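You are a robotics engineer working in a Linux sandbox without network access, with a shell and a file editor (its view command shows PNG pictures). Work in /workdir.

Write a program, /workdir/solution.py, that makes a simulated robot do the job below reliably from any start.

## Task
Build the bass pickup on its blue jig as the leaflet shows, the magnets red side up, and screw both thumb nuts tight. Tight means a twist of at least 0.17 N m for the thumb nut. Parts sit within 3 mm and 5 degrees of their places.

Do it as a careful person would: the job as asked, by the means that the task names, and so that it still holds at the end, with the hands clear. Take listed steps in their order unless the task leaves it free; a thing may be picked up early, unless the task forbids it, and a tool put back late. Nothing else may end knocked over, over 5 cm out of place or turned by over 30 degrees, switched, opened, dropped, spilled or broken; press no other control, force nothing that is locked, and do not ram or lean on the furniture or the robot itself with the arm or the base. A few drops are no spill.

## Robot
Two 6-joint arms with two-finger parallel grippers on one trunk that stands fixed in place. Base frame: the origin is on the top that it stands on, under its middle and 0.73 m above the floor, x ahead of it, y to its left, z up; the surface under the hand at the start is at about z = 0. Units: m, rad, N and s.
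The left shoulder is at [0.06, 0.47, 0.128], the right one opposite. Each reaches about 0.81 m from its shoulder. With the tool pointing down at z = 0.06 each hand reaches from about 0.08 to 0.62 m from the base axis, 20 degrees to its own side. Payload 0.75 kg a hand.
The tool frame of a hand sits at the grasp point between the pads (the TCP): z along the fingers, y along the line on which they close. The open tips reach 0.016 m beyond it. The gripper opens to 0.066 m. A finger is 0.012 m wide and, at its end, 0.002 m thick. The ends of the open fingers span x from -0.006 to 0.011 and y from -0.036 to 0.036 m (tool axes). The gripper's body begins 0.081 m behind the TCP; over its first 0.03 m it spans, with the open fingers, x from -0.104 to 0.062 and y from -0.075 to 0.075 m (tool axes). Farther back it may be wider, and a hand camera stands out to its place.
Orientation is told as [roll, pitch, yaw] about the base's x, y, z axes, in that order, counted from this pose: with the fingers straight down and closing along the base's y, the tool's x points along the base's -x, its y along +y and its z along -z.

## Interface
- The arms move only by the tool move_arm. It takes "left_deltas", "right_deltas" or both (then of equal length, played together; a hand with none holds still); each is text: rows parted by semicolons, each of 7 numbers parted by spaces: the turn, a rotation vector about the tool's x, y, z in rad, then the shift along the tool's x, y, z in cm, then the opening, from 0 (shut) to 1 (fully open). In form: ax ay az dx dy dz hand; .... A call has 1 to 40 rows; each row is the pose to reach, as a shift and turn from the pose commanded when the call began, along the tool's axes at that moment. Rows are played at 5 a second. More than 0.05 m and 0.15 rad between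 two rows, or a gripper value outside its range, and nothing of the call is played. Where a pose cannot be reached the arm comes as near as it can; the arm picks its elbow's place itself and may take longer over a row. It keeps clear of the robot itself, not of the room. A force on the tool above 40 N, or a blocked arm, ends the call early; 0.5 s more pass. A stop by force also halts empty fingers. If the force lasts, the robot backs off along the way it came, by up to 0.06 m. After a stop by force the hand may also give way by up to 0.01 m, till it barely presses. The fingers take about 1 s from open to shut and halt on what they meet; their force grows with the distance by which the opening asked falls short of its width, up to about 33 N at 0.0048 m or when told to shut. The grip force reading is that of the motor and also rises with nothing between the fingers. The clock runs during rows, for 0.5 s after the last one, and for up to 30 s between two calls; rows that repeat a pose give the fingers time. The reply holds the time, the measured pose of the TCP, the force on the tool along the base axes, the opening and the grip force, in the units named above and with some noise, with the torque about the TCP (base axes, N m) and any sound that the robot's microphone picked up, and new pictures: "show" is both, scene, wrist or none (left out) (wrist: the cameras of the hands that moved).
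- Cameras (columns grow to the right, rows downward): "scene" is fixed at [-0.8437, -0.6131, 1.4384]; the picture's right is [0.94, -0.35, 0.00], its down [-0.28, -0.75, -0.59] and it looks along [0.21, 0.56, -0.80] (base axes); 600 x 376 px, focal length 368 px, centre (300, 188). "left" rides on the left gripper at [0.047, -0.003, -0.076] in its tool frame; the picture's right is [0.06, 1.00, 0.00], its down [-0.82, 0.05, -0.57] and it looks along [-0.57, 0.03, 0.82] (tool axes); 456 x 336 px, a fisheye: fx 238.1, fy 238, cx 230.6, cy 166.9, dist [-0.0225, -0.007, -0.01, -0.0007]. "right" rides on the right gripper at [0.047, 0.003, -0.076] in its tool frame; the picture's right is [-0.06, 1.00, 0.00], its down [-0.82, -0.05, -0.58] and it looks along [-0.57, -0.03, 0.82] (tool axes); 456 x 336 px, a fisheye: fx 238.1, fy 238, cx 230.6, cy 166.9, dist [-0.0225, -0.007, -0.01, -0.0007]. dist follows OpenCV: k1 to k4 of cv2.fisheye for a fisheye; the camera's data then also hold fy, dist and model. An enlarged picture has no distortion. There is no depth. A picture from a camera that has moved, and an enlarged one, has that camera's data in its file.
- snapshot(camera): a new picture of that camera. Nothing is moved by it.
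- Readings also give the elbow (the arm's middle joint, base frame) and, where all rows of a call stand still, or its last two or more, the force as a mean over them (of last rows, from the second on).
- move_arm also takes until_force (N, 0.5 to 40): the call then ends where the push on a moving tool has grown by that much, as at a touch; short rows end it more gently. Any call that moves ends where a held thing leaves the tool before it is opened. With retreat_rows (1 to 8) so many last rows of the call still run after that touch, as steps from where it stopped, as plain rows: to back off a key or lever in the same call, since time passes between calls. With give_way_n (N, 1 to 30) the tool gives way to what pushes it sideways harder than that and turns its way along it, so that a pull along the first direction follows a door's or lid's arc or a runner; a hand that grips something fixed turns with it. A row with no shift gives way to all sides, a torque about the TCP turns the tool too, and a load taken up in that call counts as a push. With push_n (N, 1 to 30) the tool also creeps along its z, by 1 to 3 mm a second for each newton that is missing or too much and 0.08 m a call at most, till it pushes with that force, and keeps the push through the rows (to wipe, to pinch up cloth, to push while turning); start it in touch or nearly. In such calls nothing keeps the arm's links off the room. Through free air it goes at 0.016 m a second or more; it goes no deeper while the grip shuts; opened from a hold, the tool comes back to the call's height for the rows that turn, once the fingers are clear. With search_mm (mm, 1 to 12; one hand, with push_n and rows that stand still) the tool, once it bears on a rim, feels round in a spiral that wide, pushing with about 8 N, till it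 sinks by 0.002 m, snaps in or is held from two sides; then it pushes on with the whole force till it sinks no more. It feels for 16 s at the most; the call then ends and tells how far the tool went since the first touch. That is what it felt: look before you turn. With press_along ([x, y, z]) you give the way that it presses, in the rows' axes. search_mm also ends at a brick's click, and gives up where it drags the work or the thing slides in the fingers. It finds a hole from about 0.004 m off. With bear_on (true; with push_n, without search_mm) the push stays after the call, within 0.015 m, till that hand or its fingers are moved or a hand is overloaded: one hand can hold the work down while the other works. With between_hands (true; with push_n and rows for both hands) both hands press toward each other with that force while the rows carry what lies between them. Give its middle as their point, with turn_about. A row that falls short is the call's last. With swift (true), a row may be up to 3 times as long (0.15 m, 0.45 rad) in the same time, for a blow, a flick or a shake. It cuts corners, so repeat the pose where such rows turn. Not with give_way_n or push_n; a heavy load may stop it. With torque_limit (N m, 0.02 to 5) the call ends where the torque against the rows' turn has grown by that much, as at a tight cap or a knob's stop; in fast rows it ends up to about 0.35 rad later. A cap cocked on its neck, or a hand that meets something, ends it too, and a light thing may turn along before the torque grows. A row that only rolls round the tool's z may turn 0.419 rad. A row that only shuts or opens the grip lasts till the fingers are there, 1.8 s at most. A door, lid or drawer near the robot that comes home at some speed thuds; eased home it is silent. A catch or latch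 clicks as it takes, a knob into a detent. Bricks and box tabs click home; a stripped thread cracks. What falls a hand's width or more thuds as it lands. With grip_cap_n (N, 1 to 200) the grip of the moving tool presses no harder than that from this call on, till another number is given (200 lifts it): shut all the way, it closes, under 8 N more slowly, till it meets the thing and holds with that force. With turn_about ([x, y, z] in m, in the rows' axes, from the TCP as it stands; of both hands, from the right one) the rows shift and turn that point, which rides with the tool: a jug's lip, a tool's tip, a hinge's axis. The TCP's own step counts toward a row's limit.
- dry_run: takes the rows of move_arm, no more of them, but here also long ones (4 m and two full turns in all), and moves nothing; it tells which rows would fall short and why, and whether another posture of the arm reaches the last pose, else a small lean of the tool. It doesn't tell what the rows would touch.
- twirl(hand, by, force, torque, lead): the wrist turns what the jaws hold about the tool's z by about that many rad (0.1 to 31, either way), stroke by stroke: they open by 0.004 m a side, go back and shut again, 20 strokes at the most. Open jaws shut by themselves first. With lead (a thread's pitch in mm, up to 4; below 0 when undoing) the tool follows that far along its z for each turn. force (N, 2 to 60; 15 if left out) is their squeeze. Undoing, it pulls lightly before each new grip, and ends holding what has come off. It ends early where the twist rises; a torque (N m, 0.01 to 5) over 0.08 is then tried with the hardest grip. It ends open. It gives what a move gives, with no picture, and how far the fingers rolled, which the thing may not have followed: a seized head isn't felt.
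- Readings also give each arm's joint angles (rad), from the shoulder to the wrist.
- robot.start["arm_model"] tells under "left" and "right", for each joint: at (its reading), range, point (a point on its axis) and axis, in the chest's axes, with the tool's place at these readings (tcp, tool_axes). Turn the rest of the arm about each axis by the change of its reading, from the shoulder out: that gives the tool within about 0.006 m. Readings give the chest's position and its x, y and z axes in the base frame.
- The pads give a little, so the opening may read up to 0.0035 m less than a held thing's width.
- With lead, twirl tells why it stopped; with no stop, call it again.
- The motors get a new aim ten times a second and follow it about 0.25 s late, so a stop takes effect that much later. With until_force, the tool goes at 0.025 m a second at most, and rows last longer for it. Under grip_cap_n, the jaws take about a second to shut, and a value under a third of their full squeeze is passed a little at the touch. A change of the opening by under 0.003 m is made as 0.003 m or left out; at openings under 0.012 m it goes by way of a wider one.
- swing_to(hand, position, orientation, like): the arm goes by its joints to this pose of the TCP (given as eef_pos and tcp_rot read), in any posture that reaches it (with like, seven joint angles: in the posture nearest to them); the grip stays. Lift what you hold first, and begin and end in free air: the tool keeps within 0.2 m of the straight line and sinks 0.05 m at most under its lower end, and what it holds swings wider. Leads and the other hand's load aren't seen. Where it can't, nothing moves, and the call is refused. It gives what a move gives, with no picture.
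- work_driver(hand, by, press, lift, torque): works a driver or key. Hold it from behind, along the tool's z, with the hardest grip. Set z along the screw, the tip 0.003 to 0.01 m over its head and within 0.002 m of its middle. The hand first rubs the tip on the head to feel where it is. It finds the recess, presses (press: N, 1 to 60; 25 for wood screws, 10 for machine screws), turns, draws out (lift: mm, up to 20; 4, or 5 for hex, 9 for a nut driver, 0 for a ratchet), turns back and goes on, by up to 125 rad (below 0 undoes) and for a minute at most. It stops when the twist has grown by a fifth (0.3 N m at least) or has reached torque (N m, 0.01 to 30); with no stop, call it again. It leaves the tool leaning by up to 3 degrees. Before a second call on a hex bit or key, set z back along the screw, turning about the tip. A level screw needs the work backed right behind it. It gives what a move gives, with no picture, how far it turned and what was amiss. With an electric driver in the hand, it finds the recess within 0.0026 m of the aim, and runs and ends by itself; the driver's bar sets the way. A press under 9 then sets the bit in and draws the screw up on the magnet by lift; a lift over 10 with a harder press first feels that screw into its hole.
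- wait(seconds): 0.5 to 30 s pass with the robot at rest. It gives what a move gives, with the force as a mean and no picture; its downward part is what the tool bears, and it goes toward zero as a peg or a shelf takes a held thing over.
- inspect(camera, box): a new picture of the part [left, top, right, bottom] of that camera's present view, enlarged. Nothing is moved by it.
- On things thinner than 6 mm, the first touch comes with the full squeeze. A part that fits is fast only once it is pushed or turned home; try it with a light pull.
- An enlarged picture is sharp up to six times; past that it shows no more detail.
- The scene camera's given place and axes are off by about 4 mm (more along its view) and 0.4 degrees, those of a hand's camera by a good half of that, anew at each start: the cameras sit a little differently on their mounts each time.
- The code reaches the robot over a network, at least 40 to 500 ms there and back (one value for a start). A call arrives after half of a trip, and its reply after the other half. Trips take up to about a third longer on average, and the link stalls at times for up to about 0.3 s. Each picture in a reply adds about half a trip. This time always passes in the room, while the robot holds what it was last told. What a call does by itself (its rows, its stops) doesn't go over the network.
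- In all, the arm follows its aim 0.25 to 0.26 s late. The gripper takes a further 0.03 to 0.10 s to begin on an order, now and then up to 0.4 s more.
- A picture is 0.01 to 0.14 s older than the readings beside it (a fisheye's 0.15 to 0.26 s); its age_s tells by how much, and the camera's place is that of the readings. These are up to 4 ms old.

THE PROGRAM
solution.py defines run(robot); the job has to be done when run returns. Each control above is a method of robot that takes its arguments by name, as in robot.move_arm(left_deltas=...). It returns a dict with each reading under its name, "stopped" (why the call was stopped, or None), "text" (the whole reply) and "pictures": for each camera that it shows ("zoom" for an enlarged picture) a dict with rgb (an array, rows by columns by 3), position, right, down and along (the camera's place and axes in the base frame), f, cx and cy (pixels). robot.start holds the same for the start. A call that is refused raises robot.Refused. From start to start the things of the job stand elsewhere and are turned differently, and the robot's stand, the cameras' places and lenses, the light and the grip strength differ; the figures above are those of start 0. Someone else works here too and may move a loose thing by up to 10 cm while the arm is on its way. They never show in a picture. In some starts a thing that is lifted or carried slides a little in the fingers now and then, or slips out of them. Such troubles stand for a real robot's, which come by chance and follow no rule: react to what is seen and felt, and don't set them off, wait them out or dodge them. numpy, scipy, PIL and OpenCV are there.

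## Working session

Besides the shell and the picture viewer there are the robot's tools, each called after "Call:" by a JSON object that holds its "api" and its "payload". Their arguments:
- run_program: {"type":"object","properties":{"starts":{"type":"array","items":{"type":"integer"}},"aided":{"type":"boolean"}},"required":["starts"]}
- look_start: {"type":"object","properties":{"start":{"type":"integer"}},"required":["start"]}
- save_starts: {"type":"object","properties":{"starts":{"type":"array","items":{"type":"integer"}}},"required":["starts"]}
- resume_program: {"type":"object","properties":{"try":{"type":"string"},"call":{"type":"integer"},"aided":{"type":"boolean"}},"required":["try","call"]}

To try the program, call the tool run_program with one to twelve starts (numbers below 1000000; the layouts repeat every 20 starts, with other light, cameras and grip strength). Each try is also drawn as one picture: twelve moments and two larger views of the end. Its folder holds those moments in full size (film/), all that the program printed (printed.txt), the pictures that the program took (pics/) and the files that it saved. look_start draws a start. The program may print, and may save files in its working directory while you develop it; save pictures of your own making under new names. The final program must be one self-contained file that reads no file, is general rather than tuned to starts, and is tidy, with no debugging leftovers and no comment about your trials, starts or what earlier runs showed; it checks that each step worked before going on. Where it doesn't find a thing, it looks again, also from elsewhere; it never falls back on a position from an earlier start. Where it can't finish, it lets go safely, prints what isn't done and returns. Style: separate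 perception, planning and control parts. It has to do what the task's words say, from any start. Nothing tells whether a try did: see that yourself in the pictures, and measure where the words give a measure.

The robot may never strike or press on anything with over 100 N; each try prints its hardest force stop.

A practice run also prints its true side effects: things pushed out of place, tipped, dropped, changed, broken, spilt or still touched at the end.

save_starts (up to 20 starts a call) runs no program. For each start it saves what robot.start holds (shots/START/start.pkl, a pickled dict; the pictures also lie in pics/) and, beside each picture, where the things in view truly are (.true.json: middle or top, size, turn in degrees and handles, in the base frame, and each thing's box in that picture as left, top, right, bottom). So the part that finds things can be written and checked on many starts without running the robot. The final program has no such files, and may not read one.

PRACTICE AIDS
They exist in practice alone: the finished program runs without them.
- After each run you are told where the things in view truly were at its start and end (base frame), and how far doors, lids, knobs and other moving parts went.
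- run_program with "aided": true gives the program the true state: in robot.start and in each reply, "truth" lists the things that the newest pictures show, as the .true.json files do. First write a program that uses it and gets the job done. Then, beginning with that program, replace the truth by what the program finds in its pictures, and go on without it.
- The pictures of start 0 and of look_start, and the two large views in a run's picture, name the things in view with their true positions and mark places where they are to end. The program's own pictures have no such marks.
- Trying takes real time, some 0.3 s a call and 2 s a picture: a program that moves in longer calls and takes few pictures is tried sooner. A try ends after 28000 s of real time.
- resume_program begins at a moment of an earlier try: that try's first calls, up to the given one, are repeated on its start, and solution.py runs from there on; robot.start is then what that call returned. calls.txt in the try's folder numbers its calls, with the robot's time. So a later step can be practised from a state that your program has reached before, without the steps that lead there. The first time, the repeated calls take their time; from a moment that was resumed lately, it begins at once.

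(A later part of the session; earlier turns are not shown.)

```bash
cd /workdir; cat src/20_vision.py src/25_search.py
```

```text
# ======================================================================================
# Perception
# ======================================================================================

def camera_pose(picture):
    axes = np.array([picture["right"], picture["down"], picture["along"]]).T
    return pose(Rotation.from_matrix(axes).as_matrix(), picture["position"])


class Lens:
    """Maps points in a camera's frame to pixels: a pinhole, or a fisheye if dist is given."""

    def __init__(self, picture):
        self.focal = picture["f"]
        self.centre = np.array([picture["cx"], picture["cy"]]) - 0.5
        self.dist = picture.get("dist")
        self.size = np.array(picture["rgb"].shape[1::-1])

    def pixels(self, points):
        if self.dist is None:
            return points[..., :2] / np.maximum(points[..., 2:], 1e-3) * self.focal + self.centre
        radius = np.hypot(points[..., 0], points[..., 1]) + 1e-12
        angle = np.arctan2(radius, points[..., 2])
        bent = angle * np.polyval(np.r_[self.dist[::-1], 1.0], angle ** 2)
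        return points[..., :2] * (self.focal * bent / radius)[..., None] + self.centre

    def holds(self, pixels, border=2):
        return ((pixels >= border) & (pixels <= self.size - 1 - border)).all(axis=-1)


def sample(image, pixels):
    grid = pixels.astype(np.float32)
    values = cv2.remap(image, grid[..., 0], grid[..., 1], cv2.INTER_LINEAR, borderMode=cv2.BORDER_REPLICATE)
    return values.reshape(*pixels.shape[:-1], -1)


def grain_of(image, faint):
    """Each pixel's edge direction as (cos 2a, sin 2a), weighted by how clear the edge is."""
    gx, gy = (np.atleast_3d(cv2.Sobel(image, cv2.CV_32F, *d, scale=1 / 8)) for d in ((1, 0), (0, 1)))
    doubled = np.dstack([(gx * gx - gy * gy).sum(axis=2), 2 * (gx * gy).sum(axis=2)])
    return doubled / ((gx * gx + gy * gy).sum(axis=2, keepdims=True) + (2 * faint) ** 2)


class Tones:
    """A picture prepared for finding edges: in all its colours, or by blueness alone."""

    def __init__(self, rgb, tone):
        image = cv2.GaussianBlur(16 * np.sqrt(rgb.astype(np.float32) + 6), (0, 0), 0.7)
        if tone == "blue":
            image = 200 * (image[..., 2:] - image[..., :1]) / image.mean(axis=2, keepdims=True)
        self.image = image
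        self.faint = max(1.2, 1.1 * np.median(np.linalg.norm(image[:, 2:] - image[:, :-2], axis=2)))

    @cached_property
    def grain(self):
        return grain_of(self.image, self.faint)


class View:
    """A hand camera's picture, with the posture and finger opening it was taken at."""

    def __init__(self, picture, linkage, q, width):
        self.rgb = picture["rgb"]
        self.lens = Lens(picture)
        self.linkage, self.q, self.width = linkage, q, width
        self.tones = lru_cache(partial(Tones, self.rgb))
        self.others = []
        self.locate()

    def locate(self):
        """Places the view by the present calibration."""
        self.tool = self.linkage.true_tool(self.q)
        self.camera = self.tool @ self.linkage.true_mount()
        self.from_base = inverse(self.camera)
        self.eye = self.camera[:3, 3]

    def pixels(self, points):
        return self.lens.pixels(carry(self.from_base, points))

    def _screens(self):
        return self.others + [Thing(fingers(self.width), self.tool)]

    def sees(self, points, past=None):
        """Which points are in the picture and not behind a finger or another known thing."""
        seen = self.lens.holds(self.pixels(points))
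        if not seen.any():
            return seen
        rays = unit(points - self.eye)
        for thing in self._screens():
            middle = thing.middle - self.eye
            if thing.shape is not past and (rays @ middle).max() ** 2 > middle @ middle - thing.shape.radius ** 2:
                for planes in thing.shape.solids:
                    seen &= ~blocked(points, self.eye, moved_planes(thing.pose, planes), 0.4 * MM)
        return seen

    def uncovered(self, but=()):
        """A mask that is 1 away from the picture's border, the fingers and the known things."""
        mask = np.ones(self.rgb.shape[:2], np.uint8)
        for thing in self._screens():
            for lump in thing.shape.lumps:
                points = carry(self.from_base @ thing.pose, lump)
                if thing not in but and points[:, 2].min() > 0.002:
                    cv2.fillConvexPoly(mask, cv2.convexHull(self.lens.pixels(points).round().astype(np.int32)), 0)
        return cv2.erode(mask, np.ones((9, 9)), borderType=cv2.BORDER_CONSTANT, borderValue=0)

    def laid_flat(self, image, corner, step, size):
        """An image of this enlarged view as it falls on a level square grid, whose rows follow x."""
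        grid = np.c_[(0, step, 0, 0), (step, 0, 0, 0), (*corner, 1)]
        lens = np.c_[np.eye(3, 2) * self.lens.focal, (*self.lens.centre, 1)]
        return cv2.warpPerspective(image, lens @ self.from_base[:3] @ grid, (size, size), flags=cv2.INTER_LINEAR | cv2.WARP_INVERSE_MAP)

    def edges_of(self, shape, m):
        edges = shape.outline(carry(inverse(m), self.eye))
        return edges[self.sees(carry(m, edges[:, :3]), shape if shape.name == "fingers" else None)]

    def trace(self, edges, m):
        """Pixels of the edge samples, and the unit normals that point to their right."""
        at = self.pixels(carry(m, edges[:, :3]))
        along = unit(self.pixels(carry(m, edges[:, :3] + 1e-4 * edges[:, 3:6])) - at)
        return at, np.c_[-along[:, 1], along[:, 0]]

    def snap(self, shape, edges, m, reach):
        """Looks across each edge sample for the picture's edge: pixel, normal, clearness."""
        tones = self.tones(shape.tone)
        at, normal = self.trace(edges, m)
        along = np.c_[normal[:, 1], -normal[:, 0]]
        offsets = np.arange(-np.ceil(reach) - 1, np.ceil(reach) + 1.1, 0.5)
        lines = at[:, None] + normal[:, None] * offsets[:, None]
        profile = sum(sample(tones.image, lines + k * along[:, None]) for k in (-1, 0, 1)) / 3
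        change = (profile[:, 2:] - profile[:, :-2]) / tones.faint
        strength = np.linalg.norm(change, axis=2) * (edges[:, 6:7] * change.sum(axis=2) <= 0)
        before, here, after = strength[:, :-2], strength[:, 1:-1], strength[:, 2:]
        offsets = offsets[2:-2]
        peaks = here * ((here >= after) & (here > before))
        merit = peaks / (peaks + 4) * np.exp(-0.5 * (offsets / (0.7 * reach)) ** 2)
        best = (np.arange(len(edges)), np.argmax(merit, axis=1))
        bend = np.minimum(before[best] - 2 * here[best] + after[best], -1e-6)
        offset = offsets[best[1]] + np.clip(0.25 * (before[best] - after[best]) / bend, -0.25, 0.25)
        return at + normal * offset[:, None], normal, peaks[best]

    def hits(self, shape, edges, m):
        """How well the picture bears out each edge sample, from 0 to 1."""
        at, normal, clearness = self.snap(shape, edges, m, 2.0)
        miss = ((self.trace(edges, m)[0] - at) * normal).sum(axis=1)
        return np.clip(clearness - 1, 0, 1) * np.exp(-0.5 * (miss / 0.9) ** 2)

    def scale_at(self, point):
        """Pixels per metre at this point."""
        return self.lens.focal / max(0.02, carry(self.from_base, point)[2])


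@dataclass(eq=False)
class Sighting(Thing):
    """A thing as fitted to so many edge samples."""
    count: int = 0
    covariance: np.ndarray = None

    def support(self):
        return (self.score - 0.3) * self.count

    def merit(self):
        return self.score * self.count / (self.count + 20)


def fit(views, shape, start, spread, reach=2 * MM, prior=None, shares=(1.0, 0.7, 0.45, 0.25, 0.0)):
    """Pulls a shape onto the pictures' edges. Spread: how far it may be from the prior, per axis."""
    prior = start if prior is None else prior
    spread = np.maximum(spread, 1e-6)
    m = start
    for share in shares:
        found = []
        for view in views:
            edges = view.edges_of(shape, m)
            if len(edges):
                span = np.clip(share * reach * view.scale_at(m[:3, 3]), 2.0, 40.0)
                found.append((view, edges, span, *view.snap(shape, edges, m, span)))
        if not found:
            return Sighting(shape, m, 0.0, 0, np.diag(spread ** 2))

        def misses(trial):
            return np.concatenate([((view.pixels(carry(trial, edges[:, :3])) - at) * normal).sum(axis=1)
                                   for view, edges, _, at, normal, _ in found])

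        clear = np.concatenate([clearness for *_, clearness in found])
        trust = np.clip((clear - 1) / 3, 0, 1)
        softness = np.concatenate([np.full(len(edges), max(0.45, span / 5)) for _, edges, span, *_ in found])
        miss = misses(m)
        slopes = np.array([(misses(m @ nudge(1e-5 * e)) - miss) / 1e-5 for e in np.eye(6)]).T
        away = difference(prior, m)
        step = np.zeros(6)
        for widen in (2.5, 1.5, 1.0, 1.0):
            weights = trust / (1 + ((miss + slopes @ step) / (widen * softness)) ** 2) ** 2 / (3 * softness) ** 2
            covariance = np.linalg.inv(slopes.T @ (weights[:, None] * slopes) + np.diag(spread ** -2.0))
            step = -covariance @ (slopes.T @ (weights * miss) + away / spread ** 2)
        m = m @ nudge(step)
    hits = np.clip(clear - 1, 0, 1) * np.exp(-0.5 * (misses(m) / 0.9) ** 2)
    return Sighting(shape, m, float(hits.mean()), len(hits), covariance)


def slide(view, shape, poses, span, blur=1.0):
    """Of these poses, each shifted across the picture by up to span, the one that suits it best."""
    scale = view.scale_at(poses[0][:3, 3])
    stride = max(1, int(blur))
    ticks = np.arange(-int(span * scale / stride), int(span * scale / stride) + 1) * stride
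    border = ticks[-1] + 1
    grain = cv2.GaussianBlur(view.tones(shape.tone).grain, (0, 0), blur)
    grain = cv2.copyMakeBorder(grain, border, border, border, border, cv2.BORDER_CONSTANT)
    best, best_pose = -np.inf, poses[0]
    for m in poses:
        edges = view.edges_of(shape, m)
        at, normal = view.trace(edges, m)
        merit = np.zeros((len(ticks), len(ticks)), np.float32)
        for (x, y), (nx, ny) in zip(np.round(at).astype(int) + 1, normal):
            patch = grain[y:y + 2 * border - 1:stride, x:x + 2 * border - 1:stride]
            merit += patch @ np.float32([nx * nx - ny * ny, 2 * nx * ny])
        row, column = np.unravel_index(np.argmax(merit), merit.shape)
        if merit[row, column] / (len(edges) + 30) > best:
            best = merit[row, column] / (len(edges) + 30)
            best_pose = shift(*view.camera[:3, :2] @ (ticks[column], ticks[row]) / scale) @ m
    return best_pose


LOOSE = np.r_[[0.02] * 3, [0.1] * 3]
ROUGH = np.r_[[4 * MM] * 3, [0.15] * 3]
SLACK = np.r_[[1.5 * MM] * 3, [0.01] * 3]
CLOSE = np.r_[[0.7 * MM] * 3, [0.01] * 3]


def acquire(view, shape, rough, span, swing=0.0, axis=UP, spread=LOOSE, blur=2.0):
    """Fits a shape that may be off by this span, and by this swing about an axis."""
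    turns = np.linspace(-swing, swing, 1 + 2 * round(swing / 0.035))
    slid = slide(view, shape, [shape.turned(rough, turn(a * axis @ rough[:3, :3])) for a in turns], span, blur)
    reach = np.clip(7 / view.scale_at(slid[:3, 3]), 1.2 * MM, 3 * MM)
    return max((fit([view], shape, fit([view], shape, m, spread, reach).pose, spread, reach / 3) for m in (slid, rough)),
               key=Sighting.support)


def clearly_best(found, rivals):
    """The sighting, unless one of its rivals is clearly better."""
    rival = max(rivals, key=Sighting.merit, default=found)
    return rival if rival.merit() > found.merit() + 0.04 else found


def best_attempt(attempt, shape, m):
    """The sighting that an attempt gives from the pose m; while that is poor, a clearly better one from the shape's tips."""
    def climb(start):
        found = attempt(start)
        for _ in range(2):
            again = attempt(found.pose) if 0.25 < found.score < 0.8 else found
            if again.merit() < found.merit() + 0.02:
                break
            found = again
        return found

    best = climb(m)
    for _ in range(0 if stands_up(Thing(shape, m)) else 2):
        best = clearly_best(best, (climb(shape.turned(m, tip)) for tip in shape.tips if best.score < 0.8))
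        m = best.pose
    return best


def spread_at(m, along, height, tip, swing):
    """Spreads along and about a pose's own axes, from those along and about the base's."""
    return np.sqrt(np.r_[np.square([along, along, height]) @ m[:3, :3] ** 2, np.square([tip, tip, swing]) @ m[:3, :3] ** 2])


def redness(views, m):
    """How red the top of a magnet at this pose shows: 1 to -1 from each view that sees it."""
    points = carry(m, [(x * MM, 0, 0.1 * MM) for x in np.linspace(-14, 14, 15)])
    votes = 0.0
    for view in views:
        seen = view.sees(points)
        if unit(view.eye - m[:3, 3]) @ m[:3, 2] > 0.25 and seen.sum() > 3:
            red, green, blue = np.median(sample(view.rgb, view.pixels(points[seen])[None])[0], axis=0)
            votes += np.clip(8 * (red - max(green, blue)) / (red + 10) - 2.2, -1, 1)
    return votes


def yellowness(views, thing):
    """How much yellower than its surroundings a thing shows, as wood does and steel does not."""
    shape, contrasts = thing.shape, []
    for view in views:
        inside, around = (carry(thing.pose, shape.middle + scale * (shape.skin - shape.middle)) for scale in (0.5, 2.5))
        seen = view.sees(inside) & view.sees(around)
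        if seen.sum() > 8:
            colours = np.log(sample(view.rgb, view.pixels(np.array([inside[seen], around[seen]]))) + 4.0)
            contrasts.append(np.median(colours[..., 1] - colours[..., 2], axis=1) @ (1, -1))
    return np.median(contrasts) if contrasts else 0.0


def stands_up(thing):
    return thing.shape is POLE and abs(thing.pose[2, 2]) > 0.9


def end_face(view, m):
    """How well the upper end of a standing pole piece shows, or None if it is hidden. Its flanks only mirror the board."""
    m = m if m[2, 2] > 0 else POLE.turned(m, rot_x(np.pi))
    rings = POLE.edges[POLE.edges[:, 2] > -2 * MM]
    if view.sees(carry(m, rings[:, :3])).mean() < 0.8:
        return None
    return view.hits(POLE, rings, m).reshape(2, -1).max(axis=0).mean() - 0.05


def right_way_up(views, found):
    """Of a sighting and its doubles, the one that the views bear out best."""
    shape = found.shape
    starts = [found.pose] + [shape.turned(found.pose, double) for double in shape.doubles]
    if shape is MAGNET:
        return fit(views, shape, max(starts, key=partial(redness, views)), CLOSE, 0.6 * MM)
    return max((fit(views, shape, m, CLOSE, 0.5 * MM) for m in starts), key=Sighting.support)


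class Relief:
    """The views' edges, gathered on a stack of level grids. What stands in a grid's plane
    falls on the same cells from every view, so a part's edges can be looked up there."""

    WAYS = 8        # edge directions told apart
    UNIT = 500      # what one view counts in the whole-number sums

    def __init__(self, views, tone, low, high, cell, supports):
        self.low, self.cell = np.array(low, float), cell
        self.steps = np.array([cell, cell, 2 * cell])
        nx, ny, nz = np.ceil((high - self.low) / self.steps).astype(int) + 1
        total = np.zeros((nz, nx, ny, 3), np.int16)
        for view in views:
            self._gather(view, tone, total, supports)
        angles = 2 * np.pi * np.arange(self.WAYS) / self.WAYS
        self.layers = np.zeros((self.WAYS, nz, nx, ny), np.int8)
        for k, sums in enumerate(total):
            mean = sums[..., :2] / (sums[..., 2:] + np.float32(0.7 * self.UNIT))
            for way, angle in enumerate(angles):
                self.layers[way, k] = mean @ np.float32([np.cos(angle), -np.sin(angle)]) * 60

    def _gather(self, view, tone, total, supports):
        """Lays the view flat on the middle grid, and from there onto the others."""
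        middle = self.low[2] + self.steps[2] * len(total) / 2
        origin = view.eye[:2] - 0.3
        lay_flat = partial(view.laid_flat, corner=(*origin, middle), step=self.cell / 2, size=int(1.2 / self.cell))
        tones, open_ground = view.tones(tone), lay_flat(view.uncovered(but=supports))
        grain = grain_of(lay_flat(tones.image), tones.faint) * open_ground[..., None]
        flat = (self.UNIT * np.dstack([2 * cv2.GaussianBlur(grain, (0, 0), 1.5), open_ground])).astype(np.int16)
        for k, layer in enumerate(total):
            scale = (view.eye[2] - middle) / (view.eye[2] - self.low[2] - k * self.steps[2])
            x0, y0 = (view.eye[:2] + scale * (self.low[:2] - view.eye[:2]) - origin) / (self.cell / 2)
            warp = np.array([[2 * scale, 0, y0], [0, 2 * scale, x0]])
            layer += cv2.warpAffine(flat, warp, layer.shape[1::-1], flags=cv2.INTER_LINEAR | cv2.WARP_INVERSE_MAP)

    def _stencil(self, shape, m):
        """Cells and directions of the edges that show from above; no one direction may outweigh the rest."""
        edges = [shape.outline(carry(inverse(m), UP))]
        if shape.is_round and abs(m[2, 2]) > 0.9:
            edges += [circle(x, 0, z, radius, 12) for x, radius, top, bottom in shape.flanks
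                      for z in np.arange(bottom, top - 2 * MM, 5 * MM)]
        edges = np.vstack(edges)
        along = edges[:, 3:6] @ m[:3, :3].T
        ways = np.round(np.arctan2(along[:, 1], along[:, 0]) * self.WAYS / np.pi) % self.WAYS
        stencil = np.c_[np.round(carry(m, edges[:, :3]) / self.steps), ways][np.abs(along[:, 2]) < 0.7].astype(int)
        stencil = stencil[np.unique(stencil // (2, 2, 1, 2), axis=0, return_index=True)[1]]
        groups = [stencil[stencil[:, 3] == way] for way in range(self.WAYS)]
        most = max(6, len(stencil) // 6)
        return np.vstack([group[::1 + len(group) // most] for group in groups])

    def match(self, shape, attitudes, rise):
        """Places for the shape, best first, with its lowest point up to rise above the lowest grid."""
        pad = int(shape.radius / self.cell) + 2
        depth, nx, ny = self.layers[0].shape
        best, which = np.zeros((nx - 2 * pad, ny - 2 * pad), np.float32), np.zeros((2, nx - 2 * pad, ny - 2 * pad), int)
        poses = [raised(m, -shape.lowest(m)) for m in (attitude @ shift(*-shape.middle) for attitude in attitudes)]
        for index, m in enumerate(poses):
            stencil = self._stencil(shape, m)
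            levels = min(int(rise / self.steps[2]) + 1, depth - stencil[:, 2].max())
            merit = np.zeros((levels, *best.shape), np.int16)
            for i, j, k, way in stencil:
                merit += self.layers[way][k:k + levels, pad + i:nx - pad + i, pad + j:ny - pad + j]
            top = merit.max(axis=0) / np.float32(len(stencil) + 10)
            better = top > best
            best[better], which[0, better], which[1, better] = top[better], index, merit[:, better].argmax(axis=0)
        peaks = np.argwhere((best == cv2.dilate(best, np.ones((7, 7)))) & (best > 0))
        peaks = peaks[np.argsort(-best[tuple(peaks.T)])[:400]]
        return [shift(*self.low + self.steps * (i + pad, j + pad, which[1, i, j])) @ poses[which[0, i, j]] for i, j in peaks]


def attitudes_of(shape, lies, cell):
    """Each way of lying, turned about the upright in steps of about a cell at the shape's ends."""
    count = int(np.pi * shape.radius / (1.6 * cell))
    attitudes = []
    for lie in lies:
        if shape.is_round and abs(lie[2, 2]) > 0.99:
            attitudes.append(lie)
        else:
            halves = 2 if shape is NUT else 1
            attitudes += [rot_z(np.pi * k / count) @ lie for k in range(halves * count)]
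    return attitudes


def examine(views, shape, start):
    """Fits a shape to all views that show it; each view is then scored with some slack of its own."""
    views = [view for view in views if len(view.edges_of(shape, start)) > 15]
    found = fit(views, shape, fit(views, shape, start, ROUGH, 2.5 * MM).pose, ROUGH, 1.2 * MM)
    apart = [fit([view], shape, found.pose, SLACK, 1.8 * MM, shares=(1.0, 0.5, 0.0)) for view in views]
    count = sum(sighting.count for sighting in apart)
    score = sum(sighting.score * sighting.count for sighting in apart) / (count + 20)
    if stands_up(found):
        faces = [face for face in map(end_face, views, [sighting.pose for sighting in apart]) if face is not None]
        score = sum(faces) / (len(faces) + 0.3)
    if shape is MAGNET:
        score += 0.15 * np.clip(max(redness(views, shape.turned(found.pose, roll)) for roll in rolls(0, 90, 180, 270)) - 1, -1, 1)
    return Sighting(shape, found.pose, score, count, found.covariance)


def search(views, shape, low, high, count, lies=None, admits=None, supports=()):
    """Sightings, best first, of a shape whose middle is over the box and whose foot is in it.

    admits: tells whether a thing could be at its pose at all; supports: known things that it may lie on.
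    """
    cell = float(np.clip(shape.radius / 20, 1.25 * MM, 2.5 * MM))
    lies = shape.lies if lies is None else lies
    tallest = max(np.ptp(carry(lie, shape.corners)[:, 2]) for lie in lies)
    border = np.array([1, 1, 0]) * (shape.radius + 3 * cell)
    relief = Relief(views, shape.tone, low - border, high + border + UP * tallest, cell, supports)
    starts = (Thing(shape, m) for m in relief.match(shape, attitudes_of(shape, lies, cell), high[2] - low[2]))
    attempt, rank = partial(examine, views, shape), partial(sorted, key=lambda found: -found.score)
    sightings = rank(attempt(start.pose) for start in itertools.islice(filter(admits, starts), count))
    return rank([max(found, best_attempt(attempt, shape, found.pose), key=Sighting.merit) for found in sightings[:3]] + sightings[3:])


def free_spots(views, jig):
    """Spots on the board near the jig where the views show no edges."""
    cell = 2 * MM
    x, y = np.meshgrid(np.arange(-0.25, 0.25, cell), np.arange(-0.15, 0.16, cell))
    points = carry(level(jig), np.dstack([x, y, np.full_like(x, BOARD_TOP - jig[2, 3])]))
    edgy, seen = np.zeros((2, *x.shape))
    for view in views:
        pixels, tones = view.pixels(points), view.tones("colour")
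        inside = sample(view.uncovered(), pixels)[..., 0] == 1
        edgy += inside * (np.linalg.norm(grain_of(sample(tones.image, pixels), 2 * tones.faint), axis=2) > 0.5)
        seen += inside
    room = cell * cv2.distanceTransform(np.pad((seen > 1) & (edgy < 0.6 * seen), 1).astype(np.uint8), cv2.DIST_L2, 5)[1:-1, 1:-1]
    return list(points[::10, ::10][room[::10, ::10] > 22 * MM][:, :2])
```

```bash
cd /workdir; cat src/40_plan.py
```

```text
# ======================================================================================
# Planning
# ======================================================================================

STANDOFF = 30 * MM      # how far the hand stays back from a part to look at it
LIFT = 20 * MM          # how far a part rises straight before the arm swings
HOVER = 9 * MM          # how high a part is held over its guide for the first look
LET_GO = 5 * MM         # by how much the fingers open to let go


class Bench:
    """What stands where: the jig, other fixed things, loose parts and parts already built in."""

    def __init__(self):
        self.jig = None
        self.board = None       # where the jig stood at first: the board and the leaflet are known from there
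        self.fixed, self.loose, self.built = [], [], []
        self.free_spots = []

    def stack(self, jig=None, but=()):
        """The jig and the parts on it, but for those in the given seats (None: the jig)."""
        jig = self.jig if jig is None else jig
        return [Thing(JIG, jig) if seat is None else Thing(seat.shape, jig @ seat.offset)
                for seat in [None] + self.built if seat not in but and jig is not None]

    def things(self, but=None):
        return self.stack() + self.fixed + [thing for thing in self.loose if thing is not but]

    def ground(self, points):
        """Height of the board or table under the points; beside the board, other things may lie."""
        along, back, _ = carry(inverse(self.board), points).T
        return np.where(np.abs(along) > 0.40, 0.07, np.where(back > -0.151, BOARD_TOP, 0.0))

    def headroom(self, thing):
        """The gap to the ground, the leaflet's stand behind the jig and the robot's trunk."""
        points = carry(thing.pose, thing.shape.skin)
        if self.board is None:
            return points[:, 2].min() - JIG_TOP
        along, back, _ = carry(inverse(self.board), points).T
        leaflet = np.maximum(0.85 * (0.19 + 0.63 * (points[:, 2] - BOARD_TOP) - back), np.abs(along) - 0.22)
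        return min((points[:, 2] - self.ground(points)).min(), leaflet.min(), points[:, 0].min() - 0.03)

    def elbowroom(self, thing, but=None):
        return min([clearance(thing, other) for other in self.things(but)], default=1.0)

    def room(self, thing, but=None):
        return min(self.headroom(thing), self.elbowroom(thing, but))

    def altitude(self, shape, m):
        corners = carry(m, shape.corners)
        return (corners[:, 2] - self.ground(corners)).min()

    def admits(self, thing, slack=0.0):
        """Whether a thing could be at its pose, given the cameras' error.

        It may stick in a built part's holes; a pole piece does not get under what lies on the rests.
        """
        top = thing.shape.highest(thing.pose)
        holed = [seat for seat in self.built
                 if seat.shape is not thing.shape and seat.shape.highest(self.jig @ seat.offset) < top - 2 * MM]
        places = [thing] + [Thing(POLE, raised(thing.pose, REST_HEIGHT))] * (thing.shape is POLE)
        return (self.headroom(Thing(thing.shape, shift(x=-8 * MM) @ thing.pose)) > -7 * MM
                and carry(inverse(self.board), thing.middle)[1] < 0.186
                and all(clearance(place, other) > -2.5 * MM - slack
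                        for place in places for other in self.stack(but=holed) + self.fixed + self.loose))

    def floats(self, thing, but=None):
        """Whether neither the ground, nor a wooden rest, nor a known thing bears the thing up."""
        rest = REST_HEIGHT * (thing.shape in (PLATE, FRAME, MAGNET))
        return self.altitude(thing.shape, thing.pose) > rest + 4 * MM and self.elbowroom(thing, but) > 3 * MM

    def place_jig(self, m):
        """Stands the jig on the board at about this pose, its y axis away from the robot."""
        self.jig = raised(level(m if m[0, 1] > 0 else m @ rot_z(np.pi)), JIG_TOP - m[2, 3])
        self.board = self.jig if self.board is None else self.board

    def grounded(self, shape, m):
        """The pose m, standing on the ground if it is within the cameras' error of it."""
        height = self.altitude(shape, m)
        return raised(m, -height) if -5 * MM < height < 3.5 * MM else m

    def lift_for(self, part):
        """How far a part has to rise to be free of what it touches."""
        tops = [other.shape.highest(other.pose) for other in self.things(part) if clearance(part, other) < 3 * MM]
        return max([LIFT] + [top + 5 * MM - part.shape.lowest(part.pose) for top in tops])

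    def safe_height(self):
        return max([thing.shape.highest(thing.pose) for thing in self.things()], default=0.1) + 15 * MM


@dataclass(eq=False)
class Grasp:
    """The tool's pose in a part's frame, and the part's width between the fingers."""
    tool: np.ndarray
    width: float
    cost: float


def pinches(across, width, point, reach, cost=0.0, offset=FINGERTIP[0], leans=range(0, 360, 9)):
    """Grasps whose fingers reach past a point in a part (all in mm). They close along the part's y axis,
    turned about its x axis by the angle across."""
    closing, down = carry(rot_x(across * DEG), [(0, 1, 0), (0, 0, -1)])
    grasps = []
    for sign, lean in itertools.product((1, -1), leans):
        along = carry(turn(closing * lean * DEG), down)
        axes = np.c_[np.cross(sign * closing, along), sign * closing, along]
        tool = pose(axes, np.array(point) * MM) @ shift(-offset, 0, reach * MM - FINGERTIP[2])
        grasps.append(Grasp(tool, width * MM, cost))
    return grasps


ASLANT, FROM_BELOW = range(-45, 46, 9), range(153, 208, 9)
TWIRLING_GRASP = pinches(0, 23.6, (0, 0, -4.75), 3.25, offset=0, leans=[0])[0]

# For a plate that lies flat on something: the fingertips have to bear on that.
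SKIMMING_GRASPS = [grasp for x in (0, 22, 42) for grasp in pinches(0, 50, (x, 0, 0), 0.6, 6 + x / 10, leans=[0])]

# Grasps that a part is built in with.
GRASPS = {
    PLATE: [grasp for x in (0, 22, 42) for grasp in pinches(0, 50, (x, 0, 0), 3.5, x / 10, leans=ASLANT)] + SKIMMING_GRASPS,
    FRAME: [grasp for x in (0, 22, 42) for z, reach, cost in ((-4, 2.5, 0), (-3, 1, 1))
            for grasp in pinches(0, 50, (x, 0, z), reach, cost + x / 10, leans=ASLANT)],
    MAGNET: pinches(0, 8, (0, 0, -2), 2.2, leans=ASLANT) + pinches(0, 8, (11, 0, -1.5), 1.5, 2.5, leans=ASLANT),
    COIL: pinches(0, 22, (0, 0, -6), 4, leans=ASLANT) + pinches(0, 22, (0, 0, -0.75), 1.9, 1, leans=(0, -9, 9)),
    POLE: pinches(0, 9.5, (0, 0, -4.5), 3.5, leans=ASLANT) + pinches(0, 9.5, (0, 0, -6), 1.8, 1, leans=range(-54, 55, 6)),
    COVER: [grasp for x in (0, 28) for grasp in pinches(0, 50.8, (x, 0, -6), 5, x / 10, leans=ASLANT)],
    NUT: [TWIRLING_GRASP],
}

# Further grasps, which only serve to turn a part over or to bring it out into the open.
MAKESHIFTS = {
    MAGNET: pinches(0, 8, (10, 0, -4), 1.5, 1) + pinches(90, 8, (10, 0, -4), 1.5, 1),
    COIL: (pinches(0, 22, (27, 0, -7), 4, 1.5) + pinches(90, 14, (19, 0, -7), 3, 1.5)
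           + pinches(0, 22, (0, 0, -7), 4, 1.5, leans=FROM_BELOW)
           + pinches(90, 14, (0, 5, -7), 3, 2, leans=FROM_BELOW) + pinches(90, 14, (0, -5, -7), 3, 2, leans=ASLANT)
           + [grasp for across in (10, -10) for grasp in pinches(across, 23.5, (0, 0, -7), 3, 3, leans=(-9, 0, 9, 171, 180, 189))]
           + [grasp for across in (33, -33, 42, -42) for grasp in pinches(across, 26, (0, 0, -7), 3, 4, leans=ASLANT)]),
    POLE: pinches(0, 9.5, (0, 0, -6), 1.8, 1, leans=range(60, 91, 6)) + pinches(0, 9.5, (0, 0, -6), 1.8, 1, leans=range(-90, -59, 6)),
    COVER: pinches(0, 50.8, (0, 0, -8), 3, 1) + pinches(0, 50.8, (30, 0, -8), 3, 1.5),
    NUT: pinches(0, 23.6, (0, 0, -4.75), 3.25, 0.3) + pinches(0, 23.6, (0, 0, -6), 0.5, 1.5),
}


@dataclass
class Stance:
    """A part's pose when it is taken or let go, the fingers' opening there, and how far it then sinks."""
    cost: float
    pose: np.ndarray
    opening: float
    drop: float = 0.0


@dataclass
class Move:
    """A way to carry a part: to a seat, or (without one) to a spot where it can be taken anew."""
    cost: float
    linkage: Linkage
    grasp: Grasp
    pick: Stance
    place: Stance
    seat: Seat = None


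def awkwardness(linkage, tools):
    """A cost for leaning the hand and stretching the arm, for each of the tool poses."""
    lean = np.arccos(np.clip(-tools[:, 2, 2], -1, 1))
    wrists = tools[:, :3, 3] - (linkage.hand + LIFT) * tools[:, :3, 2] - linkage.shoulder
    stretch = np.linalg.norm(wrists, axis=1) / (linkage.upper + linkage.fore)
    swing = np.abs(np.arctan2(wrists[:, 1], wrists[:, 0]))
    cost = (lean / 0.5) ** 2 + (tools[:, 2, 1] / 0.4) ** 2 + (np.maximum(stretch - 0.95, 0) / 0.04) ** 2
    return np.where((lean < 64 * DEG) & (stretch < 1) & (swing < linkage.MOST_SWING + 0.08), cost, np.inf)


def turns_needed(shape, m):
    """How many quarter turns between the fingers it takes to bring a part upright."""
    along, _, up = m[2, :3]
    if (abs(up) if shape.two_faced else up) > 0.7:
        return 0
    return 1 if (up > -0.7 if shape.is_round else abs(along) > 0.7) else 2


def next_lies(shape, m):
    """The attitudes to put a part down in, on its way to upright."""
    return rolls(0) if turns_needed(shape, m) < 2 else pitches(90, -90)


class Planner:
    """Chooses the arm, the grasp and the postures for each move."""

    THINKING_TIME = 12.0

    def __init__(self, bench, linkages):
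        self.bench, self.linkages = bench, linkages
        self.random = np.random.default_rng(0)
        self.unrest = 0.0       # grows with failures, so that other ways get tried
        self.deadline = 0.0

    def plan(self, part, seat):
        """The part's move to its seat; failing that, to a spot where it is nearer to upright, or just has more room."""
        self.deadline = time.process_time() + self.THINKING_TIME
        return (self._to_seat(part, part.pose, seat)
                or self._to_spot(part, seat, next_lies(part.shape, part.pose))
                or self._to_spot(part, seat, [pose(part.shape.twins(part.pose)[0, :3, :3])]))

    def _cheapest(self, bounds, evaluate, patience):
        """Evaluates options in the order of their least possible cost, till no better one is likely."""
        outcomes = []
        for index in np.argsort(bounds):
            least = min((outcome.cost for outcome in outcomes), default=np.inf)
            if bounds[index] >= least - 0.05 or len(outcomes) == patience or time.process_time() > self.deadline:
                break
            outcomes += filter(None, [evaluate(index, bounds[index])])
        return min(outcomes, key=lambda outcome: outcome.cost, default=None)

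    def _to_seat(self, part, m, seat, patience=5):
        goals = seat.shape.twins(self.bench.jig @ seat.offset)
        move = self._best_move(part, m, GRASPS[part.shape], goals, 0.0, partial(self._over_seat, part, seat), patience)
        return move and replace(move, seat=seat)

    def _to_spot(self, part, seat, lies):
        shape = part.shape
        grasps = GRASPS[shape] + MAKESHIFTS.get(shape, [])
        spots = [spot for spot in self.bench.free_spots if self.bench.elbowroom(Thing(POLE, shift(*spot, 37 * MM)), part) > 18 * MM]

        def stands(places, attitudes):
            return np.array([self._standing(shape, spot, yaw, lie)
                             for spot in places for yaw in np.arange(12) * 30 * DEG for lie in attitudes])

        def has_sequel(m):
            if turns_needed(shape, m) == 0:
                return self._to_seat(part, m, seat, 1)
            goals = stands([carry(m, shape.middle)[:2]], next_lies(shape, m))
            return self._best_move(part, m, grasps, goals, 0.0, partial(self._over_spot, part, lambda m: True), 1)

        if not spots:
            return None
        goals = stands(spots, lies)
        costs = 4 * np.linalg.norm(goals[:, :2, 3] - carry(self.bench.jig, (0, -0.08, 0))[:2], axis=1)
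        return self._best_move(part, part.pose, grasps, goals, costs, partial(self._over_spot, part, has_sequel), 1)

    def _standing(self, shape, spot, yaw, lie):
        m = shift(*spot) @ rot_z(yaw) @ lie @ shift(*-shape.middle)
        return raised(m, BOARD_TOP - shape.lowest(m))

    def _best_move(self, part, m, grasps, goals, goal_costs, over_goal, patience):
        starts = part.shape.twins(m)
        ways = [(linkage, grasp, self._stirred(awkwardness(linkage, starts @ grasp.tool)),
                 self._stirred(awkwardness(linkage, goals @ grasp.tool) + goal_costs))
                for linkage in self.linkages for grasp in grasps]

        def evaluate(index, bound):
            linkage, grasp, picks, places = ways[index]
            pick = self._cheapest(picks, lambda k, cost: self._over_part(part, linkage, grasp, starts[k], cost), 2 * patience)
            place = pick and self._cheapest(places, lambda k, cost: over_goal(linkage, grasp, goals[k], cost), patience)
            return place and Move(bound - picks.min() - places.min() + pick.cost + place.cost, linkage, grasp, pick, place)

        bounds = np.array([grasp.cost + picks.min() + places.min() for _, grasp, picks, places in ways])
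        return self._cheapest(self._stirred(bounds), evaluate, patience)

    def _stirred(self, costs):
        return costs + self.random.uniform(0, 0.02 + self.unrest, len(costs))

    def _reaches(self, linkage, tool, rise, part=None):
        """Whether the hand can be at this pose, draw back from it and rise from it, with some play."""
        for m in (tool @ shift(z=-STANDOFF - 5 * MM), raised(tool, rise + 5 * MM), tool):
            q = linkage.joints_for(m)
            if q is None or (np.abs(q - linkage.limits.mean(axis=1)) > np.ptp(linkage.limits, axis=1) / 2 - linkage.PLAY).any():
                return False
        return self.bench.room(Thing(HAND, tool), part) > 8 * MM

    def _finger_room(self, tool, widths, part=None):
        return min(self.bench.elbowroom(Thing(fingers(width), tool), part) for width in widths)

    def _over_part(self, part, linkage, grasp, m, cost):
        tool = m @ grasp.tool
        if self.bench.headroom(Thing(fingers(grasp.width + 8 * MM), tool)) < 0.2 * MM:
            return None
        if not self._reaches(linkage, tool, LIFT, part):
            return None
        stances = []
        for margin in (7 * MM, 4.5 * MM, 2.5 * MM):
            opening = grasp.width + 2 * margin
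            room = self._finger_room(tool, (grasp.width, opening), part)
            if room > 0.5 * MM:
                stances.append(Stance(cost + (7 * MM - margin) / (5 * MM) + max(0, 4 * MM - room) / (2 * MM), m, opening))
            if room > 4 * MM:
                break
        return min(stances, key=lambda stance: stance.cost, default=None)

    def _over_seat(self, part, seat, linkage, grasp, m, cost):
        tool = m @ grasp.tool
        if not self._reaches(linkage, tool, seat.entry + HOVER, part):
            return None
        drop = 0.0
        while drop <= seat.entry - seat.catch:
            lack = 0.5 * MM - self._finger_room(raised(tool, drop), (grasp.width, grasp.width + LET_GO), part)
            if lack <= 0:
                wide = grasp.width + 2.4 * LET_GO
                roomy = self._finger_room(raised(tool, drop), [wide], part) > 0.4 * MM
                return Stance(cost + 0.5 * drop / seat.entry, m, wide if roomy else grasp.width + LET_GO, drop)
            drop += max(lack, 0.2 * MM)
        return None

    def _over_spot(self, part, has_sequel, linkage, grasp, m, cost):
        tool, opening = m @ grasp.tool, grasp.width + 2 * LET_GO
        hand, there = Thing(fingers(opening), tool), Thing(part.shape, m)
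        fits = (self.bench.headroom(hand) > 0.5 * MM and self.bench.elbowroom(there, part) > 12 * MM
                and self._reaches(linkage, tool, LIFT, part) and self.bench.elbowroom(hand, part) > 5 * MM)
        return Stance(cost, m, opening) if fits and has_sequel(m) else None

    def viewpoint(self, linkage, target, distance, yaw, pitch=0.0, row=130):
        """A posture that shows the target on this row of the picture; the hand leans if it has to."""
        slope = (row - 167) / 238
        axes = rot_z(yaw) @ rot_y(pitch) @ pose(TOOL_DOWN)
        tool = shift(*-carry(axes @ linkage.true_mount(), distance * np.array([0, np.sin(slope), np.cos(slope)]))) @ axes
        inward = unit((linkage.shoulder - target) * (1, 1, 0))
        for lean, way in itertools.product(np.arange(0, 0.7, 0.12), (inward, (1, 0, 0), -inward)):
            m = shift(*target) @ turn(lean * np.cross(UP, way)) @ tool
            q = linkage.joints_for(m)
            if q is not None and min(self.bench.room(Thing(shape, m)) for shape in (HAND, fingers(0.066))) > 12 * MM:
                return q
        return None

    def route(self, linkage, start, end, load=None):
        """Postures from start to end that keep the hand and its load above everything."""
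        bodies = [Thing(HAND, np.eye(4)), Thing(fingers(0.066 if load is None else 0.05), np.eye(4))] + [load] * bool(load)
        height = self.bench.safe_height()

        def lack(q):
            placed = [Thing(body.shape, linkage.true_tool(q) @ body.pose) for body in bodies]
            return max(height - min(thing.shape.lowest(thing.pose) for thing in placed), 10 * MM - self.bench.headroom(placed[0]))

        def lifted(q):
            for _ in range(4):
                missing = min(lack(q), 0.08)
                if missing < 2 * MM:
                    break
                upright = linkage.joints_for(raised(linkage.true_tool(q), missing))
                q = q - np.eye(6)[1] * missing / 0.5 if upright is None else upright
            return q

        if np.abs(end - start).max() < 0.08:
            return [end]
        count = 2 + int(np.abs(end - start).max() / 0.25)
        return [lifted(q) for q in np.linspace(lifted(start), lifted(end), count)] + [end]
```

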